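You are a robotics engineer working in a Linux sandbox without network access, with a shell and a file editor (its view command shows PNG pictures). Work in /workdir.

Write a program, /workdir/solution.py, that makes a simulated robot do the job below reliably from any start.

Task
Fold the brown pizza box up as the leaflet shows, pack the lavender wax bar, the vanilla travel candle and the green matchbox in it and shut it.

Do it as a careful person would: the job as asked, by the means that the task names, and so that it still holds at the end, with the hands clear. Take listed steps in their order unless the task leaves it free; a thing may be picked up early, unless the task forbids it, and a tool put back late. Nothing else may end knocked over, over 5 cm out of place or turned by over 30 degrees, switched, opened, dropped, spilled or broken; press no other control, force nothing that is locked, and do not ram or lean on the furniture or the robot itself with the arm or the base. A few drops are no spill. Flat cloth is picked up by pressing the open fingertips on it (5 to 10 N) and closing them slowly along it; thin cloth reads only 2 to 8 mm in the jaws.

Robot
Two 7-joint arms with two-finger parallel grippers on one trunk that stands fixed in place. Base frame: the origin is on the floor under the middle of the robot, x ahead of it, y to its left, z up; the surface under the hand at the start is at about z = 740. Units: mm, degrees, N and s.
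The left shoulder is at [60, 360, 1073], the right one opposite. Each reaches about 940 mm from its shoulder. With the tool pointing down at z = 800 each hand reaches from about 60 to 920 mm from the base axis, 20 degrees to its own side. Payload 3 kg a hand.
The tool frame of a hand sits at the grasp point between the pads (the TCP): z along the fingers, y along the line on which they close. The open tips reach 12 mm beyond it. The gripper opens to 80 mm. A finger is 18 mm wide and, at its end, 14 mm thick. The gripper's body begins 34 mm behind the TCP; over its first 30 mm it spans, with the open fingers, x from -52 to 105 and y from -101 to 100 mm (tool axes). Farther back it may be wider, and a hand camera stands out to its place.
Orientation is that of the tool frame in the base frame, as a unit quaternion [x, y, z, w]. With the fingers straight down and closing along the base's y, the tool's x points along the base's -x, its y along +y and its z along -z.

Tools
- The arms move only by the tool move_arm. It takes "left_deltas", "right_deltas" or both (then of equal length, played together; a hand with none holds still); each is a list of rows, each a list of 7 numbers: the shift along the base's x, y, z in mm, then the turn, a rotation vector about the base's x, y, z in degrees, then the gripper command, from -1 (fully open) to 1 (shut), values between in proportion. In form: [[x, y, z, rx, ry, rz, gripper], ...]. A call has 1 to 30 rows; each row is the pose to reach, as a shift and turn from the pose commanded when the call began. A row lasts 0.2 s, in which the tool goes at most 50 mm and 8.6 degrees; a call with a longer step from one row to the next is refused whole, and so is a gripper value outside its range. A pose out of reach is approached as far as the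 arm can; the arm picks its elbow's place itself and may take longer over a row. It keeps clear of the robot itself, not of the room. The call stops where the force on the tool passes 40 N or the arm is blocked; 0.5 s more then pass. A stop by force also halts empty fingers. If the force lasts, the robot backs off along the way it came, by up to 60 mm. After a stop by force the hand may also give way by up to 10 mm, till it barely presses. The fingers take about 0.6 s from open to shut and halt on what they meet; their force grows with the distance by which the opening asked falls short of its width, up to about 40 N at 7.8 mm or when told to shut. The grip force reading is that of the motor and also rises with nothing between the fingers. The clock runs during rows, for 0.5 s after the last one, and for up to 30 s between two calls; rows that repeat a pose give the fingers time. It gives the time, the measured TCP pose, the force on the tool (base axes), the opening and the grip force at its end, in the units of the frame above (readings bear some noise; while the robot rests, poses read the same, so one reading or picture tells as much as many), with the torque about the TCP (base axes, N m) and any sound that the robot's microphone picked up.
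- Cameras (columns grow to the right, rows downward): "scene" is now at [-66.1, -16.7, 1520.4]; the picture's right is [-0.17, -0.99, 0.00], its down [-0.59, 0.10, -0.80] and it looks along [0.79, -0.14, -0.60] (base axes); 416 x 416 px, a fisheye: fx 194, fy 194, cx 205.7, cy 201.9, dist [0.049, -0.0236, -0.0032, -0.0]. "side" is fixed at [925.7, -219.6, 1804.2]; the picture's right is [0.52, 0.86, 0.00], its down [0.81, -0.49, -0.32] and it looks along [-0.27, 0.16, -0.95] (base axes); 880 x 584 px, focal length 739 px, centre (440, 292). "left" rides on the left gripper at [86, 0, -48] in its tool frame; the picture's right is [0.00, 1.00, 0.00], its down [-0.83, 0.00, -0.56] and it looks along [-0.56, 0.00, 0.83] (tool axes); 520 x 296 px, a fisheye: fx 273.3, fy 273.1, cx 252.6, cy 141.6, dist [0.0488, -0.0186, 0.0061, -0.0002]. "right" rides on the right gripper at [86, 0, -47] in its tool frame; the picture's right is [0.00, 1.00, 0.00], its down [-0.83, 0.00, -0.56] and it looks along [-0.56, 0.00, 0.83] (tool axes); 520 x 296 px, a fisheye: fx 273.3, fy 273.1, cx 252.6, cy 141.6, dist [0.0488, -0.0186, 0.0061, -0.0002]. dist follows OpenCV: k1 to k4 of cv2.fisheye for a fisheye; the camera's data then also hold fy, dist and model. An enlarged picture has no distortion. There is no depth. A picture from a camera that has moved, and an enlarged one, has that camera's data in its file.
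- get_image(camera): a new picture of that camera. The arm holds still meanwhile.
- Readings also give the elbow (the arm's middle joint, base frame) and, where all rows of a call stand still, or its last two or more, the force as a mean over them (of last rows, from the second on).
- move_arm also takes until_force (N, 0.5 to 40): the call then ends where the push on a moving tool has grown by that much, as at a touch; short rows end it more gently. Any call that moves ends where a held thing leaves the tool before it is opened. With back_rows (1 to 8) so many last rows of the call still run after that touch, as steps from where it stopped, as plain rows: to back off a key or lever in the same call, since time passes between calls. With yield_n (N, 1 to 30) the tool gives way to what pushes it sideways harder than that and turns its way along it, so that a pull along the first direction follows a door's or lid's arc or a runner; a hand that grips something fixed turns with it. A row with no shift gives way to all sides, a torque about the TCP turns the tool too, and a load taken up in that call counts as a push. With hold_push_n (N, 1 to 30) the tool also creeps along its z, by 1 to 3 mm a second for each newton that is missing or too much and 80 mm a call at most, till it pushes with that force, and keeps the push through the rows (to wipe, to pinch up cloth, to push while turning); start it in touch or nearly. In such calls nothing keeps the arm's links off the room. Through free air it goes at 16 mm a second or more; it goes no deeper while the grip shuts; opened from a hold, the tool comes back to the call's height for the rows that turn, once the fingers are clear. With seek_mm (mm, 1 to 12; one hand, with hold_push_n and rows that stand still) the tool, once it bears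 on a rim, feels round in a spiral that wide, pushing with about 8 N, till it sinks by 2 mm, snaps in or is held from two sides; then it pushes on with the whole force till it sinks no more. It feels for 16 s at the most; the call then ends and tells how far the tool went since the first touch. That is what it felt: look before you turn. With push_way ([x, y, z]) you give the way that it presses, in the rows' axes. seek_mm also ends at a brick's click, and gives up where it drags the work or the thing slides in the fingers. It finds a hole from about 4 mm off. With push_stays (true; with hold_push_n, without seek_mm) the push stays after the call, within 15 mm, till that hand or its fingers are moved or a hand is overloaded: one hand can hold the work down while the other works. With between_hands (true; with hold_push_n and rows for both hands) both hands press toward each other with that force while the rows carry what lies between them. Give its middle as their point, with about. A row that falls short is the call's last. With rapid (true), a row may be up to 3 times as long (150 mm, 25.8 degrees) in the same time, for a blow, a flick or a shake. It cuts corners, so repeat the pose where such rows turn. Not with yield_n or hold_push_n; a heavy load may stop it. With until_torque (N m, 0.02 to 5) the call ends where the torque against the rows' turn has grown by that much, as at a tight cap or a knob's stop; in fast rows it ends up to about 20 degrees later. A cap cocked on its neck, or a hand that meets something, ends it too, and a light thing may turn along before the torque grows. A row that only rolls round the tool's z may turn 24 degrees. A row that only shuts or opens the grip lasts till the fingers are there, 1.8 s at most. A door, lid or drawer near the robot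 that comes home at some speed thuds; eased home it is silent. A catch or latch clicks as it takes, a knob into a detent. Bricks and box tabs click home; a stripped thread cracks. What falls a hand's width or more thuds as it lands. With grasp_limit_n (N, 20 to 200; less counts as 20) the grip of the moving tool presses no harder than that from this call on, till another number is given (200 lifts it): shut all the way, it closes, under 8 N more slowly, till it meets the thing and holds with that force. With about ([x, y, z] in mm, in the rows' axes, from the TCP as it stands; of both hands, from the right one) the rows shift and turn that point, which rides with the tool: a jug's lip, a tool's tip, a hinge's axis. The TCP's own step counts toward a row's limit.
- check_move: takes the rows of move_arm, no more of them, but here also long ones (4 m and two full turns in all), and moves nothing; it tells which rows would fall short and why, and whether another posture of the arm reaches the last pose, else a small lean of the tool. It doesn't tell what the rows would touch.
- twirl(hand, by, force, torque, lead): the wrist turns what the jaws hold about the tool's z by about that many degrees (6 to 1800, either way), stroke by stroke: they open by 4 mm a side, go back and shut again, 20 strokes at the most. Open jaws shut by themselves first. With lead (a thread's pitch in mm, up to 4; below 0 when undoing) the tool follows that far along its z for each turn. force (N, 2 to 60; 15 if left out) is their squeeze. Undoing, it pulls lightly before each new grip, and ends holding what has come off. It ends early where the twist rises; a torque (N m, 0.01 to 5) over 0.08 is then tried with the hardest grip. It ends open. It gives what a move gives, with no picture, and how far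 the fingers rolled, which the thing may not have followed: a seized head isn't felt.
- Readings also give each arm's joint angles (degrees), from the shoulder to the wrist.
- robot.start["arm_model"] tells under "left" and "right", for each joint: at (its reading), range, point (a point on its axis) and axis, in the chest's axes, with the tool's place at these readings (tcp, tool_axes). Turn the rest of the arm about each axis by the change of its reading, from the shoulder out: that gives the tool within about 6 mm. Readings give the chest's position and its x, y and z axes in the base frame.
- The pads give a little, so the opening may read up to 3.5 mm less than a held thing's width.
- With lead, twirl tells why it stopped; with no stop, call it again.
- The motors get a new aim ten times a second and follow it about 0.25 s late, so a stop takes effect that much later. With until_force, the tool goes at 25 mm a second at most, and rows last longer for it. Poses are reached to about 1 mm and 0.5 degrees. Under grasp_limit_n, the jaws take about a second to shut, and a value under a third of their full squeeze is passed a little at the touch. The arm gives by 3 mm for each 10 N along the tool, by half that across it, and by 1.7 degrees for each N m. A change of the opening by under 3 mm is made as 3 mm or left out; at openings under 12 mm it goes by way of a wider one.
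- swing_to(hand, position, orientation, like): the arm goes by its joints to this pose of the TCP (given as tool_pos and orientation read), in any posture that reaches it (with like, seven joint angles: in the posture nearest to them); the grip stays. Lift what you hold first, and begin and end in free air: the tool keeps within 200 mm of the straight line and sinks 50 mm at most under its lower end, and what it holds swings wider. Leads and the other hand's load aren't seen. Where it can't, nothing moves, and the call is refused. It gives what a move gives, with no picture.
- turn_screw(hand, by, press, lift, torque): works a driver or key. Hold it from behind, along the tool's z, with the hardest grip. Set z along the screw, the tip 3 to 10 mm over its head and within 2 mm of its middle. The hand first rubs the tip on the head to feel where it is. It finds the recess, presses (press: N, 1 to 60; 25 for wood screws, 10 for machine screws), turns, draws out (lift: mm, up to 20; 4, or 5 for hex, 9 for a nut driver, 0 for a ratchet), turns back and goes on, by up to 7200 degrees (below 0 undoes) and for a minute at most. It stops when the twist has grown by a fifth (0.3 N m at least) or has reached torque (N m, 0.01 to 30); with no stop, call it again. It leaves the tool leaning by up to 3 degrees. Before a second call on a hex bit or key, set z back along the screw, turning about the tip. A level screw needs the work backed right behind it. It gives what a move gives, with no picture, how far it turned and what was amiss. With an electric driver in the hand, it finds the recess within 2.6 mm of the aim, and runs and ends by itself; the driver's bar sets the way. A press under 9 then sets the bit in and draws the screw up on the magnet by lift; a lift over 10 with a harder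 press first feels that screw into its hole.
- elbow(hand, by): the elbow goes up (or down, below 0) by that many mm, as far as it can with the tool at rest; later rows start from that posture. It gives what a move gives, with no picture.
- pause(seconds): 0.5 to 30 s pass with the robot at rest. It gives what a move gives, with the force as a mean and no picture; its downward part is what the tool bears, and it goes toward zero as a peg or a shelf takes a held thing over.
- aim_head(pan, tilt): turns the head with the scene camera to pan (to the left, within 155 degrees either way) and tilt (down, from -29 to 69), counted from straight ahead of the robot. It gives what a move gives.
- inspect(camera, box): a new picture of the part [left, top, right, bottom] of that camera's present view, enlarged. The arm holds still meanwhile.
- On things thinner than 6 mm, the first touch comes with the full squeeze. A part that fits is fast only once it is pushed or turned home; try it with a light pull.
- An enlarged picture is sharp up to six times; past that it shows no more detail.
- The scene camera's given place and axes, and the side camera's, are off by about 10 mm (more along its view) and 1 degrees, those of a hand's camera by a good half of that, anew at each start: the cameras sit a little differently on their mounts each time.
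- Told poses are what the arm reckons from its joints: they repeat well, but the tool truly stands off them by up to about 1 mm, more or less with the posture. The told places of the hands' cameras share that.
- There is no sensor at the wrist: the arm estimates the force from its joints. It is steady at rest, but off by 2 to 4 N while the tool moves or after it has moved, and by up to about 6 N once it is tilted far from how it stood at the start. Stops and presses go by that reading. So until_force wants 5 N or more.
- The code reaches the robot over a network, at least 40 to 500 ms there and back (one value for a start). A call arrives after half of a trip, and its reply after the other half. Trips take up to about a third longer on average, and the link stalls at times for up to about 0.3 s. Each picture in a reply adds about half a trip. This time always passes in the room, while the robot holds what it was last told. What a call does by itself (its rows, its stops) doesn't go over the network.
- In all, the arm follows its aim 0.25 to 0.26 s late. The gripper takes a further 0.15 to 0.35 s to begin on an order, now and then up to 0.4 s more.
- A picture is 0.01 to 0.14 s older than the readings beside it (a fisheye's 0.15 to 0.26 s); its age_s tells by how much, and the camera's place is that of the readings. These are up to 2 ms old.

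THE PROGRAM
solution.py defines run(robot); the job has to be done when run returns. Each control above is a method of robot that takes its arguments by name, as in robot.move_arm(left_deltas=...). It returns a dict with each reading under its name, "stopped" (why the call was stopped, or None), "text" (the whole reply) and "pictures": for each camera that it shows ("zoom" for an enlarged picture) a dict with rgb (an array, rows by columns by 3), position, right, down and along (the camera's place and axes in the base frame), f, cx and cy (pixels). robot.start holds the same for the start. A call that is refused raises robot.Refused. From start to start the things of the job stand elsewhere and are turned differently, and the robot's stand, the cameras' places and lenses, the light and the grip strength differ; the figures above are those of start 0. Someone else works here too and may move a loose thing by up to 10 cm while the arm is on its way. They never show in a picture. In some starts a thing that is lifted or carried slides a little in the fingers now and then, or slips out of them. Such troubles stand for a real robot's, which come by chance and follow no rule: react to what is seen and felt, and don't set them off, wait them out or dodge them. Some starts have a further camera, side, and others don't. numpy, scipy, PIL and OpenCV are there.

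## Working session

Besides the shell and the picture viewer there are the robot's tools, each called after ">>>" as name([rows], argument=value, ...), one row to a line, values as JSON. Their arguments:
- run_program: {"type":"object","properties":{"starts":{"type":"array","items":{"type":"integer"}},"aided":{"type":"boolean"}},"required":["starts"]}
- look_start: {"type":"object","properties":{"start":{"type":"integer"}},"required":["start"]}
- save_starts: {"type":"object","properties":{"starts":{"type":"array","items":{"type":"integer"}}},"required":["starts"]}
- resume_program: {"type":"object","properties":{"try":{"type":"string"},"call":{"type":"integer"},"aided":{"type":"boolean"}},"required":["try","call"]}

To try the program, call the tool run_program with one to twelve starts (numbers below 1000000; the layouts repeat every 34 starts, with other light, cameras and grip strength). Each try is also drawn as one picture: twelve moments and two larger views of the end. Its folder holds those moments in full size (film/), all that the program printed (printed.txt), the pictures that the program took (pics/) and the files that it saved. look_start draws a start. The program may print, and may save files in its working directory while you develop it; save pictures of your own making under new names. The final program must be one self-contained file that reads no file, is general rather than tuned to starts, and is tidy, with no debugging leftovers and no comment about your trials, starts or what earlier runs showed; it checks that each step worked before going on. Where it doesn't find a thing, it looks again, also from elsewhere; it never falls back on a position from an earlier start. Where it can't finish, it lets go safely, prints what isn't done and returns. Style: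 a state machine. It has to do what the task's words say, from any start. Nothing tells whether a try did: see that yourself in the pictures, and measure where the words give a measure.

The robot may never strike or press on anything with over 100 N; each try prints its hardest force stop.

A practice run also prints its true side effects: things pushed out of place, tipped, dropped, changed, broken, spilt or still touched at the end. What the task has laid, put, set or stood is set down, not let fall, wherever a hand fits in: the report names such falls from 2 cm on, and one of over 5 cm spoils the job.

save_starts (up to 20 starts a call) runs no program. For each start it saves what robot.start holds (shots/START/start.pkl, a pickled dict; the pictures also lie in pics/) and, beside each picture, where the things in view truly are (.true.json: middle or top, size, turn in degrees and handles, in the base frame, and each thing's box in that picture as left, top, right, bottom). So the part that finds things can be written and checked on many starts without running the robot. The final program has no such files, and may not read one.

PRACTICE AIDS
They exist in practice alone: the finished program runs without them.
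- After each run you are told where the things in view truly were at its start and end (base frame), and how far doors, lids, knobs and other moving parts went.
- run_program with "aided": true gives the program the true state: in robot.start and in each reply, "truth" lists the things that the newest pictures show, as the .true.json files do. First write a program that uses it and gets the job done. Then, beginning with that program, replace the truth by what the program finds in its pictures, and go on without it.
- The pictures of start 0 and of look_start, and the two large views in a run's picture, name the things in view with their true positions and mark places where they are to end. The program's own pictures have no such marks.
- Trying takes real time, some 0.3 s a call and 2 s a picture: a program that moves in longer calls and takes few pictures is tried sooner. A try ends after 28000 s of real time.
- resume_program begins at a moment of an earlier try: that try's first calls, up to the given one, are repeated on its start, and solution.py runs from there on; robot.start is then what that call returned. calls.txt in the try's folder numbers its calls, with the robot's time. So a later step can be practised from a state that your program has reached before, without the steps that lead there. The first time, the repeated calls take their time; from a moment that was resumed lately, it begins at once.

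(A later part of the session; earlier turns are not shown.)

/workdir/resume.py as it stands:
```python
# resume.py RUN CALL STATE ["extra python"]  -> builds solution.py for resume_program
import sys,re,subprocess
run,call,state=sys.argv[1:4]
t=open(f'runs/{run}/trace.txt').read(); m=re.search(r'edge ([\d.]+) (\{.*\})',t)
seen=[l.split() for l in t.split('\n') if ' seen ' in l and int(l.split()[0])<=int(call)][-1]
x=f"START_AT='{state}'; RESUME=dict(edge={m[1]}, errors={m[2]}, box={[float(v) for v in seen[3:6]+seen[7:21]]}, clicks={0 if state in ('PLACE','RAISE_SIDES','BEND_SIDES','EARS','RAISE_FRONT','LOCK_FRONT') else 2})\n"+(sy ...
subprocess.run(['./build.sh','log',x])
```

```bash
cd /workdir; sed -n 330,602p src/c_job.py; cat src/shim_log.py src/shim_real.py; tail -3 solution.py | cut -c1-700
```

```text
            for _ in range(3):
                try:
                    return arms.move(RIGHT, *poses, **options)
                except Slipped:
                    poses = poses[-1:]

        self.pinch_side(LEFT, NEAR, 61, 25, height=33)
        folded = box['wall top'] + box['inner wall']
        if folded < 35:
            arms.move(RIGHT, leading(112, 100), leading(112, 6), leading(108, 6))
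            reaches = [(a, np.interp(a, (6, 40, 105), (100, 88, 84))) for a in between(6, 105, 18)]
            arms.move(RIGHT, *[leading(reach * cos(a), reach * sin(a)) for a, reach in reaches])
        else:
            places = [Box(angles={**box.angles, 'front wall': a}).locate('inner wall', 0, -180, -CARD / 2)
                      for a in np.linspace(box['front wall'] - 15, 88, 12)]
            poses = [leading(-86.5 - v, z - CREASE) for _, v, z in places]
            arms.move(RIGHT, poses[0].shifted(40 * Z), *poses)
        overs = [a for a in range(36, 91, 6) if a > min(folded, 84)]
        insist(*[leading(*on_inner_wall(a, np.interp(a, (30, 78, 90), (43, 50, 45)), 3)) for a in overs])
        sag = 2
        for angle, outer in ((105, 10), (115, 8), (125, 6), (135, 4), (150, 2.5)):
            out, up = on_inner_wall(angle, np.interp(angle, (105, 150), (29, 34)), 6.8)
            insist(jaws(-86.5 - (out + outer) / 2, up + CREASE - sag, outer - out), step=2)
            sag = np.clip(GIVE * arms.force(RIGHT)[2], 0, 7)

        def height():
            return box.to_box(arms.point(RIGHT))[2]

        # The tabs scrape over the floor, so the walls are squeezed together a little at a time.
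        for _ in range(7):
            middle, z = -88 + max(arms.opening(RIGHT) - 6, 10) / 2, height()
            insist(*[jaws(middle, z + rise, 0) for rise in np.linspace(0, 4, 8)])
            if arms.opening(RIGHT) < 7:
                raise Snag('the rolled wall is not in the fingers')
            if arms.opening(RIGHT) < 11.5:
                break
            width = arms.opening(RIGHT) + 5
            insist(jaws(-88.5 + width / 2, height(), width))
            insist(jaws(-88.5 + width / 2, max(height() - 6, 11), width), step=2)
        insist(jaws(-82.8, height(), 18))
        insist(jaws(-82.8, 11, 18), step=3)
        insist(jaws(-82.8, 11, 0), grasp_limit_n=20)
        for z in (5, 0, -4, -7):
            insist(jaws(-82.8, z, 0), step=1)
            if arms.clicks > 1 or arms.force(RIGHT)[2] > 30:
                break
        insist(arms.aims[RIGHT].gripping(gap(12)))
        insist(jaws(-82.8, -6, 12), step=1)
        insist(jaws(-82.8, 12, 15), step=3)
        insist(jaws(-82.8, 12, 15 if arms.clicks else 60), jaws(-82.8, 12, 24 if arms.clicks else 60))
        arms.shift(RIGHT, 80 * Z)
        self.release_side(LEFT)
        return False

    def shift(self):
        """Slides the tray until the lid is in both hands' reach and only its near wing overhangs."""
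        return self.slide_tray(95, 15)

    def wings(self):
        for side, v in ((NEAR, 266), (FAR, 262)):
            panel = named(side, 'wing')
            if self.box[panel] < 88:
                if not self.slide_tray(95, 15, 3):
                    return False
                self.attempt(f'fold the {panel} up', 7)
                lever = self.left_lever(panel, v, stance(90, 21), 164, 12)
                if self.box[panel] < 17:
                    self.sight.expect({panel: 27})
                    self.raise_panel(panel, lever, 14)
                else:
                    self.sight.expect({panel: 96})
                    lever.bend(self.box[panel], 160, 9, 7)
                self.leave_lever()
                return False
        return True

    def flap(self):
        """The flap is left short of square: its spring against the front wall holds the lid shut."""
        if self.box['flap'] > 55:
            return True
        if not self.slide_tray(95, 15, 4):
            return False
        self.attempt('fold the flap up', 7)
        if self.box['flap'] < 17:
            self.sight.expect({'flap': 28})
            self.raise_panel('flap', self.left_lever('flap', 0, stance(180, 15), 166, 12), 13)
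        else:
            self.sight.expect({'flap': 64})
            self.left_lever('flap', 0, stance(90, 8), 166, 12).bend(self.box['flap'], 105, 9, 8)
        self.leave_lever()
        return False

    def back_wall(self):
        """Swings the lid up by its flap, kept straight so that the back wall's crease does the bending."""
        box, arms = self.box, self.arms
        if box['back wall'] > 17 and box['back wall'] + box['lid'] > 20:
            return True
        if not self.slide_tray(112, 50, 1.5):
            return False
        for side in (NEAR, FAR):
            ear = named(side, 'back ear')
            if box[ear] < 81.5 and self.attempts[f'fold the {ear} in'] < 3:
                self.fold_ear(ear, side, 1)  # an ear that stands out would jam the wall
                return False
        self.attempt('fold the back wall up', 3)
        self.sight.expect({'back wall': 38, 'lid': 0, 'flap': 62})

        def on_flap(wall, lid, flap, pull, depth=18, grip=SHUT):
            """The left hand on the flap's near end, slanted away from the right wrist."""
            slope = wall + lid + flap
            place = vec(-45, 86.5, CREASE) + 48.2 * spoke(wall) + (162.9 + pull) * spoke(wall + lid) + depth * spoke(slope)
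            return box.pose(place, turn(X, slope - 90) @ stance(180, 20, 0), grip)

        start = vec(box['back wall'], box['lid'], box['flap'] + 3, 0)
        rise, end = box['back wall'] + 0.77 * box['lid'], vec(50, 0, 62, 3)
        self.pinch_side(RIGHT, NEAR, -32, 36, height=38)
        arms.spread_right_elbow()
        arms.shift(RIGHT, -20 * GIVE * Z, step=2)
        arms.move(LEFT, on_flap(*start, 90, gap(40)), on_flap(*start, grip=gap(40)))
        arms.grip(LEFT, SHUT)
        if not 1.2 < arms.opening(LEFT) < 8:
            raise Snag('the flap is not in the fingers')
        marks = [start, *np.array([(max(rise, 4), 0, 62, 8), (max(rise, 14), 0, 48, 10), (max(rise, 38), 0, 46, 10),
                                   (65, 0, 45, 6), (88, 0, 44, 4)])]
        for a, b in zip(marks, marks[1:]):
            arms.move(LEFT, *[on_flap(*mark) for mark in between(a, b, 7)])
        arms.wait(8)
        arms.move(LEFT, *[on_flap(*mark) for mark in between(marks[-1], end, 10)])
        arms.grip(LEFT, gap(40))
        arms.move(LEFT, on_flap(*end, 90, gap(40)))
        arms.shift(RIGHT, 20 * GIVE * Z, step=3)
        self.release_side(RIGHT)
        return False

    def pack(self):
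        for good in GOODS:
            found = self.sight.find_packed(good, self.box)
            if not found or self.is_in_the_way(good, found):
                self.attempt(f'pack the {good.name}', 6)
                self.carry(good, found or self.seek(good))
                return False
        return True

    def is_in_the_way(self, good, found):
        """Whether a good in the box lies off its place, and where the fingers can take it again."""
        place = self.box.to_box(found.place)[:2]
        skew = 0 if good.length == good.width else (found.azimuth - self.box.yaw - good.camera + 90) % 180 - 90
        astray = np.abs(place - good.spot).max() > 13 or abs(skew) > 15
        room = 78 - np.abs(place) - np.abs(heading(found.azimuth - self.box.yaw + 90)[:2]) * (good.width / 2 + 21)
        return astray and room.min() > 0 and self.attempts[f'pack the {good.name}'] < 4

    def seek(self, good):
        """Looks for a good on the table, and again with the right hand elsewhere."""
        found = self.sight.find_on_table(good, self.box)
        for y in (-330, -120):
            if not found:
                self.arms.move(RIGHT, *[Pose(vec(self.sight.table_edge + 90, y, TABLE + 260), stance(180), OPEN)] * 3)
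                found = self.sight.find_on_table(good, self.box)
        if not found:
            raise Snag(f'the {good.name} is nowhere to be seen')
        return found

    def carry(self, good, found):
        box, arms = self.box, self.arms
        wide = gap(good.width + (24 if found.place[2] == TABLE else 12))

        def over(z, grip=wide):
            axes = stance(270 if good.length == good.width else 180 + found.azimuth % 180)
            return Pose(found.place + z * Z - axes @ TIP, axes, grip)

        def in_box(z):
            return box.pose((*good.spot, CARD + z), stance(good.camera))

        def check_grip():
            if abs(arms.opening(RIGHT) - good.width) > 5:
                raise Slipped(f'the {good.name} is not in the fingers')

        for _ in range(3):
            arms.move(RIGHT, *[over(110)] * 3)
            aimed_at, found = found.place, self.sight.find_below(good, found.place)
            if not found:
                raise Snag(f'the {good.name} is not under the hand')
            if np.linalg.norm(found.place - aimed_at) < 15:
                break
        arms.move(RIGHT, over(45), over(7))
        arms.grip(RIGHT, SHUT, grasp_limit_n=20)
        check_grip()
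        try:
            arms.move(RIGHT, over(68, SHUT), in_box(65))
            check_grip()
            arms.move(RIGHT, in_box(20))
        finally:
            self.set_down(in_box(6.5).at[2])
        arms.grip(RIGHT, gap(good.width + 8))
        arms.shift(RIGHT, 110 * Z)

    def set_down(self, height):
        """Lowers what the right hand holds until it rests, at the latest with the TCP at this height."""
        aim = self.arms.aims[RIGHT]
        if self.arms.opening(RIGHT) > 20:
            with contextlib.suppress(Snag):
                self.arms.move(RIGHT, aim.shifted((height - aim.at[2]) * Z), step=2.5, until_force=10)

    def shut_lid(self):
        """Swings the lid over, tucks its flap behind the front wall and presses the lid level."""
        box, arms, lid = self.box, self.arms, LidPoses(self.box)
        rise = 180 - box['back wall'] - box['lid']
        if box['back wall'] > 80 and rise < 5:
            return True
        self.attempt('shut the lid', 6)
        self.sight.expect({'back wall': 87, 'lid': 92, 'flap': 87})
        if rise > 30:
            self.swing_lid_over(lid)
            rise, flap = 36, 66
        else:  # the flap hangs on the front wall
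            rise, flap = max(rise, 10), 84
            arms.move(RIGHT, lid.on_flap(rise, flap, vec(0, -70, 100)), lid.on_flap(rise, flap, 14 * spoke(165)))
        arms.move(LEFT, lid.astride(rise + 2, vec(0, 45, 70)), lid.astride(rise + 2, vec(0, 10, 10)))
        arms.move(LEFT, lid.astride(rise + 1), step=3)

        # The flap has to be well past square before its edge comes down to the front wall.
        rises, flaps = (9.5, 13, 18, 23, 29, 36), (112, 120, 118, 102, 82, 66)
        arms.move(RIGHT, lid.on_flap(rise, flap), lid.on_flap(rise, np.interp(rise, rises, flaps)), step=3)
        for upper, lower in zip(rises[:0:-1], rises[-2::-1]):
            if lower < rise:
                marks = between(min(upper, rise), lower, 4)
                arms.go(right=[lid.on_flap(mark, np.interp(mark, rises, flaps)) for mark in marks],
                        left=[lid.astride(mark - 1) for mark in marks])
        arms.move(RIGHT, lid.on_flap(9.5, 104, 14 * spoke(165)), step=3)
        arms.move(LEFT, lid.astride(4), swing=1.5)
        if arms.force(LEFT)[2] > 16:
            raise Snag('the flap has not gone in')
        arms.move(LEFT, lid.astride(1), swing=1.5)
        arms.wait(10)
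        arms.move(LEFT, lid.astride(6), swing=2)
        arms.move(LEFT, lid.astride(6, vec(0, 10, 5)), step=2)
        arms.go(right=lid.on_flap(9.5, 104, vec(0, -70, 100)), left=lid.astride(10, vec(0, 60, 120)))
        return False

    def swing_lid_over(self, lid):
        """The left hand pushes the lid over the held tray; then the right one takes it by the flap."""
        box, arms = self.box, self.arms

        def on_front(v, z):
            return box.pose((0, v, z), stance(270, 40))

        start = vec(box['back wall'] - 4, box['lid'])
        arms.go(right=[on_front(-110, 100), on_front(-86, 56)],
                left=[lid.behind(*start, vec(0, 70, 110)), lid.behind(*start, 50 * Y)])
        arms.move(RIGHT, on_front(-86, 43), step=1.5)
        arms.move(LEFT, lid.behind(*start), step=10)
        marks = [start, *np.maximum([(55, 5), (85, 12), (90, 25), (90, 40), (90, 51)], np.minimum(start, (90, 51)))]
        arms.move(LEFT, *[lid.behind(*angles) for a, b in zip(marks, marks[1:]) for angles in between(a, b, 5)])
        arms.shift(RIGHT, 12 * Z, step=3)
        arms.move(RIGHT, on_front(-136, 73), on_front(-146, 173).shifted(box.axes @ (-25 * X)),
                  lid.on_flap(39, 62, 20 * spoke(120)), lid.on_flap(39, 62, 4 * spoke(120)))
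        arms.move(RIGHT, lid.on_flap(36, 66), step=4)
        arms.move(LEFT, lid.behind(90, 51, 25 * spoke(50)), box.pose((30, 110, 178), stance(90, 45)))


def run(robot):
    job, state = Job(robot), State.SURVEY
    try:
        while state is not State.DONE:
            state = job.step(state)
        print('The box is folded, packed and shut.')
    except GiveUp as reason:
        states = list(State)
        print(f'Stopped: {reason}. Not done:', ', '.join(s.value for s in states[states.index(state):-1]))
        try:
            job.clear_hands()
        except GiveUp:
            pass


# ======================================================================== development only
import pickle, sys, time, traceback
LOG = []; TRUTH = {}; TRACE = open('trace.txt', 'w')
TNAME = {'left side': 'near side', 'right side': 'far side', 'left back ear': 'near back ear', 'right back ear': 'far back ear',
         'left front ear': 'near front ear', 'right front ear': 'far front ear', 'left lid wing': 'near wing', 'right lid wing': 'far wing', 'lid flap': 'flap'}
ORDER = ['near side', 'far side', 'near back ear', 'far back ear', 'near front ear', 'far front ear', 'front wall', 'wall top', 'inner wall', 'near wing', 'far wing', 'flap', 'back wall', 'lid']
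CUR = {'state': None, 'n': 0}
def trace(*a): print(*a, file=TRACE, flush=True)
def note_truth(r):
    tr = r.get('truth')
    if tr is None: return
    for t in (tr['things'] if isinstance(tr, dict) else tr):
        n = t['name'].replace('brown pizza box', '').strip() or 'box'
        TRUTH[TNAME.get(n, n)] = dict(t, n=CUR['n'])
class Spy:
    def __init__(s, robot): s.__dict__['robot'] = robot; note_truth(robot.start)
    def __getattr__(s, name):
        f = getattr(s.robot, name)
        if name in ('start', 'Refused'): return f
        def g(**kw):
            r = f(**kw); CUR['n'] += 1; note_truth(r)
            fr = [(x.name, x.lineno) for x in traceback.extract_stack()[:-1] if x.filename.endswith('solution.py')]
            e = {k: v for k, v in r.items() if k not in ('pictures', 'arm_model', 'truth', 'text')}
            e.update(n=CUR['n'], call=name, state=CUR['state'], stack=fr, T={k: dict(v) for k, v in TRUTH.items()}, kw={k: v for k, v in kw.items() if 'deltas' not in k})
            if r.get('stopped') or (name == 'move_arm' and 'out of reach' in r['text']):
                e['text'] = r['text']; trace('  STOP', CUR['n'], [x for x in fr if x[0] not in ('call', 'play', 'go', 'move', 'run', 'step', 'run0')][-3:], (r.get('stopped') or ' '.join(l for l in r['text'].split('\n') if 'reach' in l))[:150].replace('\n', ' '))
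            if r.get('heard'): trace('  heard', CUR['n'], r['heard'])
            LOG.append(e); return r
        return g
def true_box():
    t = TRUTH['box']
    return Box(t['centre'][0], t['centre'][1], t['yaw'], {k: TRUTH[k]['now'] if k in TRUTH else 0.0 for k in PANELS if k != 'floor'})
def line(b): return f'{b.x:.1f} {b.y:.1f} {b.yaw:.1f} | ' + ' '.join(f'{b[k]:.0f}' for k in ORDER)
step0 = Job.step
def step(self, state):
    CUR['state'] = state.name
    if STOP_AT and state.name == STOP_AT: return State.DONE
    n = CUR['n']; new = step0(self, state)
    if CUR['n'] > n and self.box:
        trace(CUR['n'], state.name, 'seen', line(self.box), CUR.get('note', ''))
        if 'box' in TRUTH and not CUR.get('stub'): trace(CUR['n'], ' ' * len(state.name), 'true', line(true_box()))
    return new
Job.step = step
STOP_AT = None; START_AT = None
run0 = run
def run(robot):
    t = time.time()
    try:
        if START_AT:
            job, state = Job(Spy(robot)), State[START_AT]; resume(job)
            while state is not State.DONE: state = job.step(state)
        else: run0(Spy(robot))
    finally:
        trace('calls', CUR['n'], 'seconds', round(time.time() - t), 'MB', __import__('resource').getrusage(0).ru_maxrss // 1000)
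        pickle.dump(LOG, open('log.pkl', 'wb'))

LOOKS = [0]
def keep(kind, views, sight):
    LOOKS[0] += 1
    pickle.dump(dict(kind=kind, n=CUR['n'], state=CUR['state'], views={('zoom' if v.camera == 'scene' else v.camera): v.picture for v in views},
                     T={k: dict(v) for k, v in TRUTH.items()}, expected=dict(CUR.get('expected', {})), errors={k: np.array(v) for k, v in sight.errors.items()}), open(f'look{LOOKS[0]:02d}.pkl', 'wb'))
def wrap(cls, name):
    def deco(g):
        f = getattr(cls, name); setattr(cls, name, lambda s, *a, **k: g(s, f, *a, **k))
    return deco
@wrap(Sight, 'take')
def _(s, f, camera): v = f(s, camera); CUR.setdefault('taken', []).append(v); return v
@wrap(Sight, 'zoom')
def _(s, f, p): v = f(s, p); CUR.setdefault('taken', []).append(v); return v
@wrap(Sight, 'find_box')
def _(s, f, box):
    CUR['taken'] = []; CUR['expected'] = dict(s.expected); t = time.process_time(); b = f(s, box); keep('follow' if box else 'survey', s.views, s)
    CUR['note'] = f'{time.process_time() - t:.1f}s ' + (f'{agreement(s.views, b)}' if b else 'NOT FOUND')
    if not b: trace('  not found')
    return b
@wrap(Sight, 'calibrate')
def _(s, f, views, box):
    keep('calib', views[2:4], s); keep('calib', views[4:6], s); b = f(s, views, box)
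    trace('  edge', round(s.table_edge, 1), {k: np.round(v, 1).tolist() for k, v in s.errors.items()}); return b
def goods_note(kind):
    def g(s, f, good, *a):
        CUR['taken'] = []; r = f(s, good, *a); t = TRUTH.get(good.name)
        if CUR['taken']: keep(kind + ' ' + good.name, CUR['taken'], s)
        if r or kind != 'packed': trace('  ', kind, good.name[:8], r and (np.round(r.place[:2], 1).tolist(), round(float(r.azimuth), 1), round(float(r.clarity), 2)), t and (t['centre'], t['yaw'], t['tilt']))
        return r
    return g
wrap(Sight, 'find_packed')(goods_note('packed')); wrap(Sight, 'find_on_table')(goods_note('goods')); wrap(Sight, 'find_below')(goods_note('close'))
@wrap(Job, 'set_down')
def _(s, f, h): keep('held', [s.sight.take(RIGHT)], s.sight); return f(s, h)
def resume(job):
    """RESUME: errors, edge, clicks (see resume.py)"""
    s = job.sight; s.errors.update({k: np.array(v) for k, v in RESUME['errors'].items()}); s.calibrated = True
    s.table_edge = RESUME['edge']; s.first_sighting = True; job.arms.clicks = RESUME.get('clicks', 0)
    b = RESUME['box']; job.box = s.find_box(Box(*b[:3]).folded(dict(zip(ORDER, b[3:]))))
DROPS = {}
@wrap(Job, 'carry')
def _(s, f, good, found):
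    CUR['good'] = good; CUR['job'] = s; return f(s, good, found)
@wrap(Arms, 'move')
def _(s, f, hand, *poses, **k):
    drops = DROPS.get(CUR['good'].name.split()[0]) if 'good' in CUR else None
    if drops and CUR['state'] == 'PACK' and len(poses) == 2 and poses[0].grip == SHUT:
        box = CUR['job'].box; v = drops.pop(0); end = poses[1]
        f(s, hand, poses[0], end.shifted(box.axes @ Y * (v - CUR['good'].spot[1])))
        f(s, hand, s.aims[hand].gripping(gap(CUR['good'].width + 14))); trace('  DROPPED', CUR['good'].name, v)
        raise Slipped('dropped on purpose')
    return f(s, hand, *poses, **k)
    return f(s, hand, *poses, **k)
START_AT='PACK'; RESUME=dict(edge=501.1, errors={'scene': [-13.7, -8.1, 17.3, 0.1, -0.2, -0.9], 'left': [2.1, 3.7, -0.4, 0.2, 0.4, 0.2], 'right': [3.8, 6.4, 10.7, 0.6, 0.3, 0.0]}, box=[614.0, 49.3, -0.2, 90.0, 90.0, 86.0, 89.0, 87.0, 90.0, 91.0, 90.0, 90.0, 97.0, 99.0, 60.0, 33.0, 2.0], clicks=2)
DROPS.update(lavender=[-105],vanilla=[-98],green=[-30]); STOP_AT='SHUT_LID'
```

>>> resume_program(try="071_start22", call=518, aided=true)

```text
start 22: the program crashed; ended at 905 s after 82 calls; force stops 0; side effects: none; picture: runs/075_start22/film.png
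truly, at the start (base frame, mm): brown pizza box middle [639.0, 37.0, 741.0], turned 11.0 degrees; lavender wax bar middle [755.0, -343.0, 749.0], turned -101.0 degrees; brown pizza box inside top [639.0, 39.0, 743.0], turned 11.0 degrees; vanilla travel candle middle [650.0, -362.0, 751.0], turned -59.0 degrees; green matchbox middle [746.0, -196.0, 748.0], turned -45.0 degrees; brown pizza box left side middle [535.0, 17.0, 741.0], turned to 0.0 degrees (shut 90.0, open 0.0); brown pizza box left back ear middle [515.0, 126.0, 741.0], turned to 0.0 degrees (shut 90.0, open 0.0); brown pizza box back wall middle [618.0, 146.0, 741.0], turned to -0.0 degrees (shut 90.0, open 0.0); brown pizza box left front ear middle [557.0, -93.0, 741.0], turned to -0.0 degrees (shut 90.0, open 0.0); brown pizza box left lid wing middle [504.0, 235.0, 741.0], turned to 0.0 degrees (shut 90.0, open 0.0); brown pizza box lid middle [598.0, 250.0, 741.0], turned to 0.0 degrees (shut 90.0, open 0.0); brown pizza box front wall middle [660.0, -71.0, 741.0], turned to -0.0 degrees (shut 90.0, open 0.0); brown pizza box wall top middle [665.0, -98.0, 741.0], turned to -0.0 degrees (shut 90.0, open 0.0); brown pizza box right side middle [743.0, 57.0, 741.0], turned to 0.0 degrees (shut 90.0, open 0.0); brown pizza box right back ear middle [722.0, 166.0, 741.0], turned to 0.0 degrees (shut 90.0, open 0.0); brown pizza box inner wall middle [670.0, -125.0, 741.0], turned to 0.0 degrees (shut 90.0, open 0.0)
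truly, at the end (base frame, mm): brown pizza box middle [614.0, 52.0, 741.0], turned 0.0 degrees; lavender wax bar middle [645.0, -66.0, 778.0], turned -89.0 degrees; brown pizza box inside top [614.0, 54.0, 743.0], turned 0.0 degrees; vanilla travel candle middle [650.0, -362.0, 751.0], turned -59.0 degrees; green matchbox middle [746.0, -196.0, 748.0], turned -45.0 degrees; brown pizza box lid flap middle [614.0, 312.0, 880.0], turned to 60.8 degrees (shut 90.0, open 0.0); brown pizza box left lid wing middle [538.0, 238.0, 832.0], turned to 95.1 degrees (shut 90.0, open 0.0); brown pizza box right lid wing middle [688.0, 238.0, 832.0], turned to 97.4 degrees (shut 90.0, open 0.0); brown pizza box lid middle [614.0, 246.0, 815.0], turned to -0.5 degrees (shut 90.0, open 0.0); brown pizza box wall top middle [614.0, -31.0, 790.0], turned to 88.3 degrees (shut 90.0, open 0.0); brown pizza box front wall middle [614.0, -35.0, 766.0], turned to 89.4 degrees (shut 90.0, open 0.0); brown pizza box inner wall middle [614.0, -27.0, 766.0], turned to 90.8 degrees (shut 90.0, open 0.0); brown pizza box left front ear middle [561.0, -31.0, 766.0], turned to 89.6 degrees (shut 90.0, open 0.0); brown pizza box right front ear middle [666.0, -31.0, 766.0], turned to 89.6 degrees (shut 90.0, open 0.0); brown pizza box back wall middle [614.0, 159.0, 755.0], turned to 34.6 degrees (shut 90.0, open 0.0); brown pizza box left back ear middle [559.0, 136.0, 766.0], turned to 88.9 degrees (shut 90.0, open 0.0)
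truly, parts that move: brown pizza box left side turns from 90 (shut) to 0 (open) degrees: 0 at the start, -0.3 to 127.7 on the way, 89.1 at the end; brown pizza box left back ear turns from 90 (shut) to 0 (open) degrees: 0 at the start, 0 to 154.5 on the way, 88.9 at the end; brown pizza box back wall turns from 90 (shut) to 0 (open) degrees: -0 at the start, -0.4 to 35.1 on the way, 34.6 at the end; brown pizza box left front ear turns from 90 (shut) to 0 (open) degrees: -0 at the start, -0 to 147.5 on the way, 89.6 at the end; brown pizza box left lid wing turns from 90 (shut) to 0 (open) degrees: 0 at the start, 0 to 161 on the way, 95.1 at the end; brown pizza box lid turns from 90 (shut) to 0 (open) degrees: 0 at the start, -0.5 to 8.7 on the way, -0.5 at the end; brown pizza box front wall turns from 90 (shut) to 0 (open) degrees: -0 at the start, -0.3 to 90.5 on the way, 89.4 at the end; brown pizza box wall top turns from 90 (shut) to 0 (open) degrees: -0 at the start, -0.3 to 98 on the way, 88.3 at the end
packing the goods: dropped on purpose
packing the goods: the lavender wax bar is nowhere to be seen
packing the goods: the lavender wax bar is nowhere to be seen
packing the goods: the lavender wax bar is nowhere to be seen
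packing the goods: the lavender wax bar is nowhere to be seen
packing the goods: the lavender wax bar is nowhere to be seen
Traceback (most recent call last):
  File "solution.py", line 1489, in run
    while state is not State.DONE: state = job.step(state)
                                           ~~~~~~~~^^^^^^^
  File "solution.py", line 1476, in step
    n = CUR['n']; new = step0(self, state)
                        ~~~~~^^^^^^^^^^^^^
  File "solution.py", line 902, in step
    if getattr(self, state.name.lower())():
       ~~~~~~~~~~~~~~~~~~~~~~~~~~~~~~~~~^^
  File "solution.py", line 1302, in pack
    self.attempt(f'pack the {good.name}', 6)
    ~~~~~~~~~~~~^^^^^^^^^^^^^^^^^^^^^^^^^^^^
  File "solution.py", line 923, in attempt
    raise GiveUp(f'could not {what}')
<run_path>.GiveUp: could not pack the lavender wax bar
```

```bash
cd /workdir; cat runs/075_start22/trace.txt | cut -c1-200 | head -30; ls runs/075_start22; cat tools_looks.py
```

```text
   goods lavender ([749.1, -337.5], 77.5, 0.75) ([755.0, -343.0, 749.0], -101.0, 0)
   close lavender ([753.1, -345.0], 79.0, 0.98) ([755.0, -343.0, 749.0], -101.0, 0)
  DROPPED lavender wax bar -105
  STOP 16 [('set_down', 1365), ('<lambda>', 1502), ('_', 1545)] stopped in row 22 (right hand): the force on the tool changed by as much as was asked; the commanded pose now lies on the row's line, as
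22 PACK seen 613.8 51.7 0.1 | 90 90 86 89 87 90 91 90 90 99 98 61 33 2 0.2s (np.float64(0.9316252130458252), [])
22      true 614.0 52.0 0.0 | 89 89 89 91 90 90 89 88 91 95 97 61 35 -0
   goods lavender None ([645.0, -66.0, 778.0], -89.0, 38)
   goods lavender None ([645.0, -66.0, 778.0], -89.0, 38)
   goods lavender None ([645.0, -66.0, 778.0], -89.0, 38)
34 PACK seen 613.7 51.8 0.2 | 90 90 85 89 87 90 91 90 90 100 98 61 33 3 0.2s (np.float64(0.9344149278023156), [])
34      true 614.0 52.0 0.0 | 89 89 89 91 90 90 89 88 91 95 97 61 35 -0
   goods lavender None ([645.0, -66.0, 778.0], -89.0, 38)
   goods lavender None ([645.0, -66.0, 778.0], -89.0, 38)
   goods lavender None ([645.0, -66.0, 778.0], -89.0, 38)
46 PACK seen 613.7 51.7 0.1 | 90 90 85 89 87 90 92 90 90 100 98 60 33 3 0.2s (np.float64(0.9311005215333749), [])
46      true 614.0 52.0 0.0 | 89 89 89 91 90 90 89 88 91 95 97 61 35 -0
   goods lavender None ([645.0, -66.0, 778.0], -89.0, 38)
   goods lavender None ([645.0, -66.0, 778.0], -89.0, 38)
   goods lavender None ([645.0, -66.0, 778.0], -89.0, 38)
58 PACK seen 613.7 51.8 0.2 | 90 90 85 89 87 90 91 90 90 100 98 60 33 3 0.2s (np.float64(0.931616288965191), [])
58      true 614.0 52.0 0.0 | 89 89 89 91 90 90 89 88 91 95 97 61 35 -0
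   goods lavender None ([645.0, -66.0, 778.0], -89.0, 38)
   goods lavender None ([645.0, -66.0, 778.0], -89.0, 38)
   goods lavender None ([645.0, -66.0, 778.0], -89.0, 38)
70 PACK seen 613.7 51.7 0.1 | 90 90 85 89 87 90 91 90 90 100 98 60 33 3 0.2s (np.float64(0.9303162117822025), [])
70      true 614.0 52.0 0.0 | 89 89 89 91 90 90 89 88 91 95 97 61 35 -0
   goods lavender None ([645.0, -66.0, 778.0], -89.0, 38)
   goods lavender None ([645.0, -66.0, 778.0], -89.0, 38)
   goods lavender None ([645.0, -66.0, 778.0], -89.0, 38)
82 PACK seen 613.7 51.6 0.1 | 90 90 85 89 87 90 92 90 90 100 98 61 33 3 0.2s (np.float64(0.929976446801743), [])
calls.txt
film
film.png
log.pkl
look01.pkl
look02.pkl
look03.pkl
look04.pkl
look05.pkl
look06.pkl
look07.pkl
look08.pkl
look09.pkl
look10.pkl
look11.pkl
look12.pkl
look13.pkl
look14.pkl
look15.pkl
look16.pkl
look17.pkl
look18.pkl
look19.pkl
look20.pkl
look21.pkl
look22.pkl
look23.pkl
look24.pkl
look25.pkl
pics
printed.txt
solution.py
trace.txt
import sys,pickle,cv2,numpy as np
def strip(L):
    ims=[]
    for k in ('zoom','left','right'):
        if k in L['views']:
            im=L['views'][k]['rgb'][:,:,::-1]
            if k!='zoom': im=cv2.resize(im,(int(520*416/296),416),interpolation=cv2.INTER_CUBIC)
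            ims.append(im)
    s=np.hstack(ims); o=np.zeros((416,416+2*730,3),np.uint8); o[:,:s.shape[1]]=s[:,:o.shape[1]]; return o
if __name__=='__main__':
    cv2.imwrite('v/a.png',np.vstack([strip(pickle.load(open(f'runs/{a.split(":")[0]}/look{int(a.split(":")[1]):02d}.pkl','rb'))) for a in sys.argv[1:]]))
```

```bash
cd /workdir; python3 tools_looks.py 075_start22:2 075_start22:4 075_start22:5 075_start22:7
```

```text
(no output)
```

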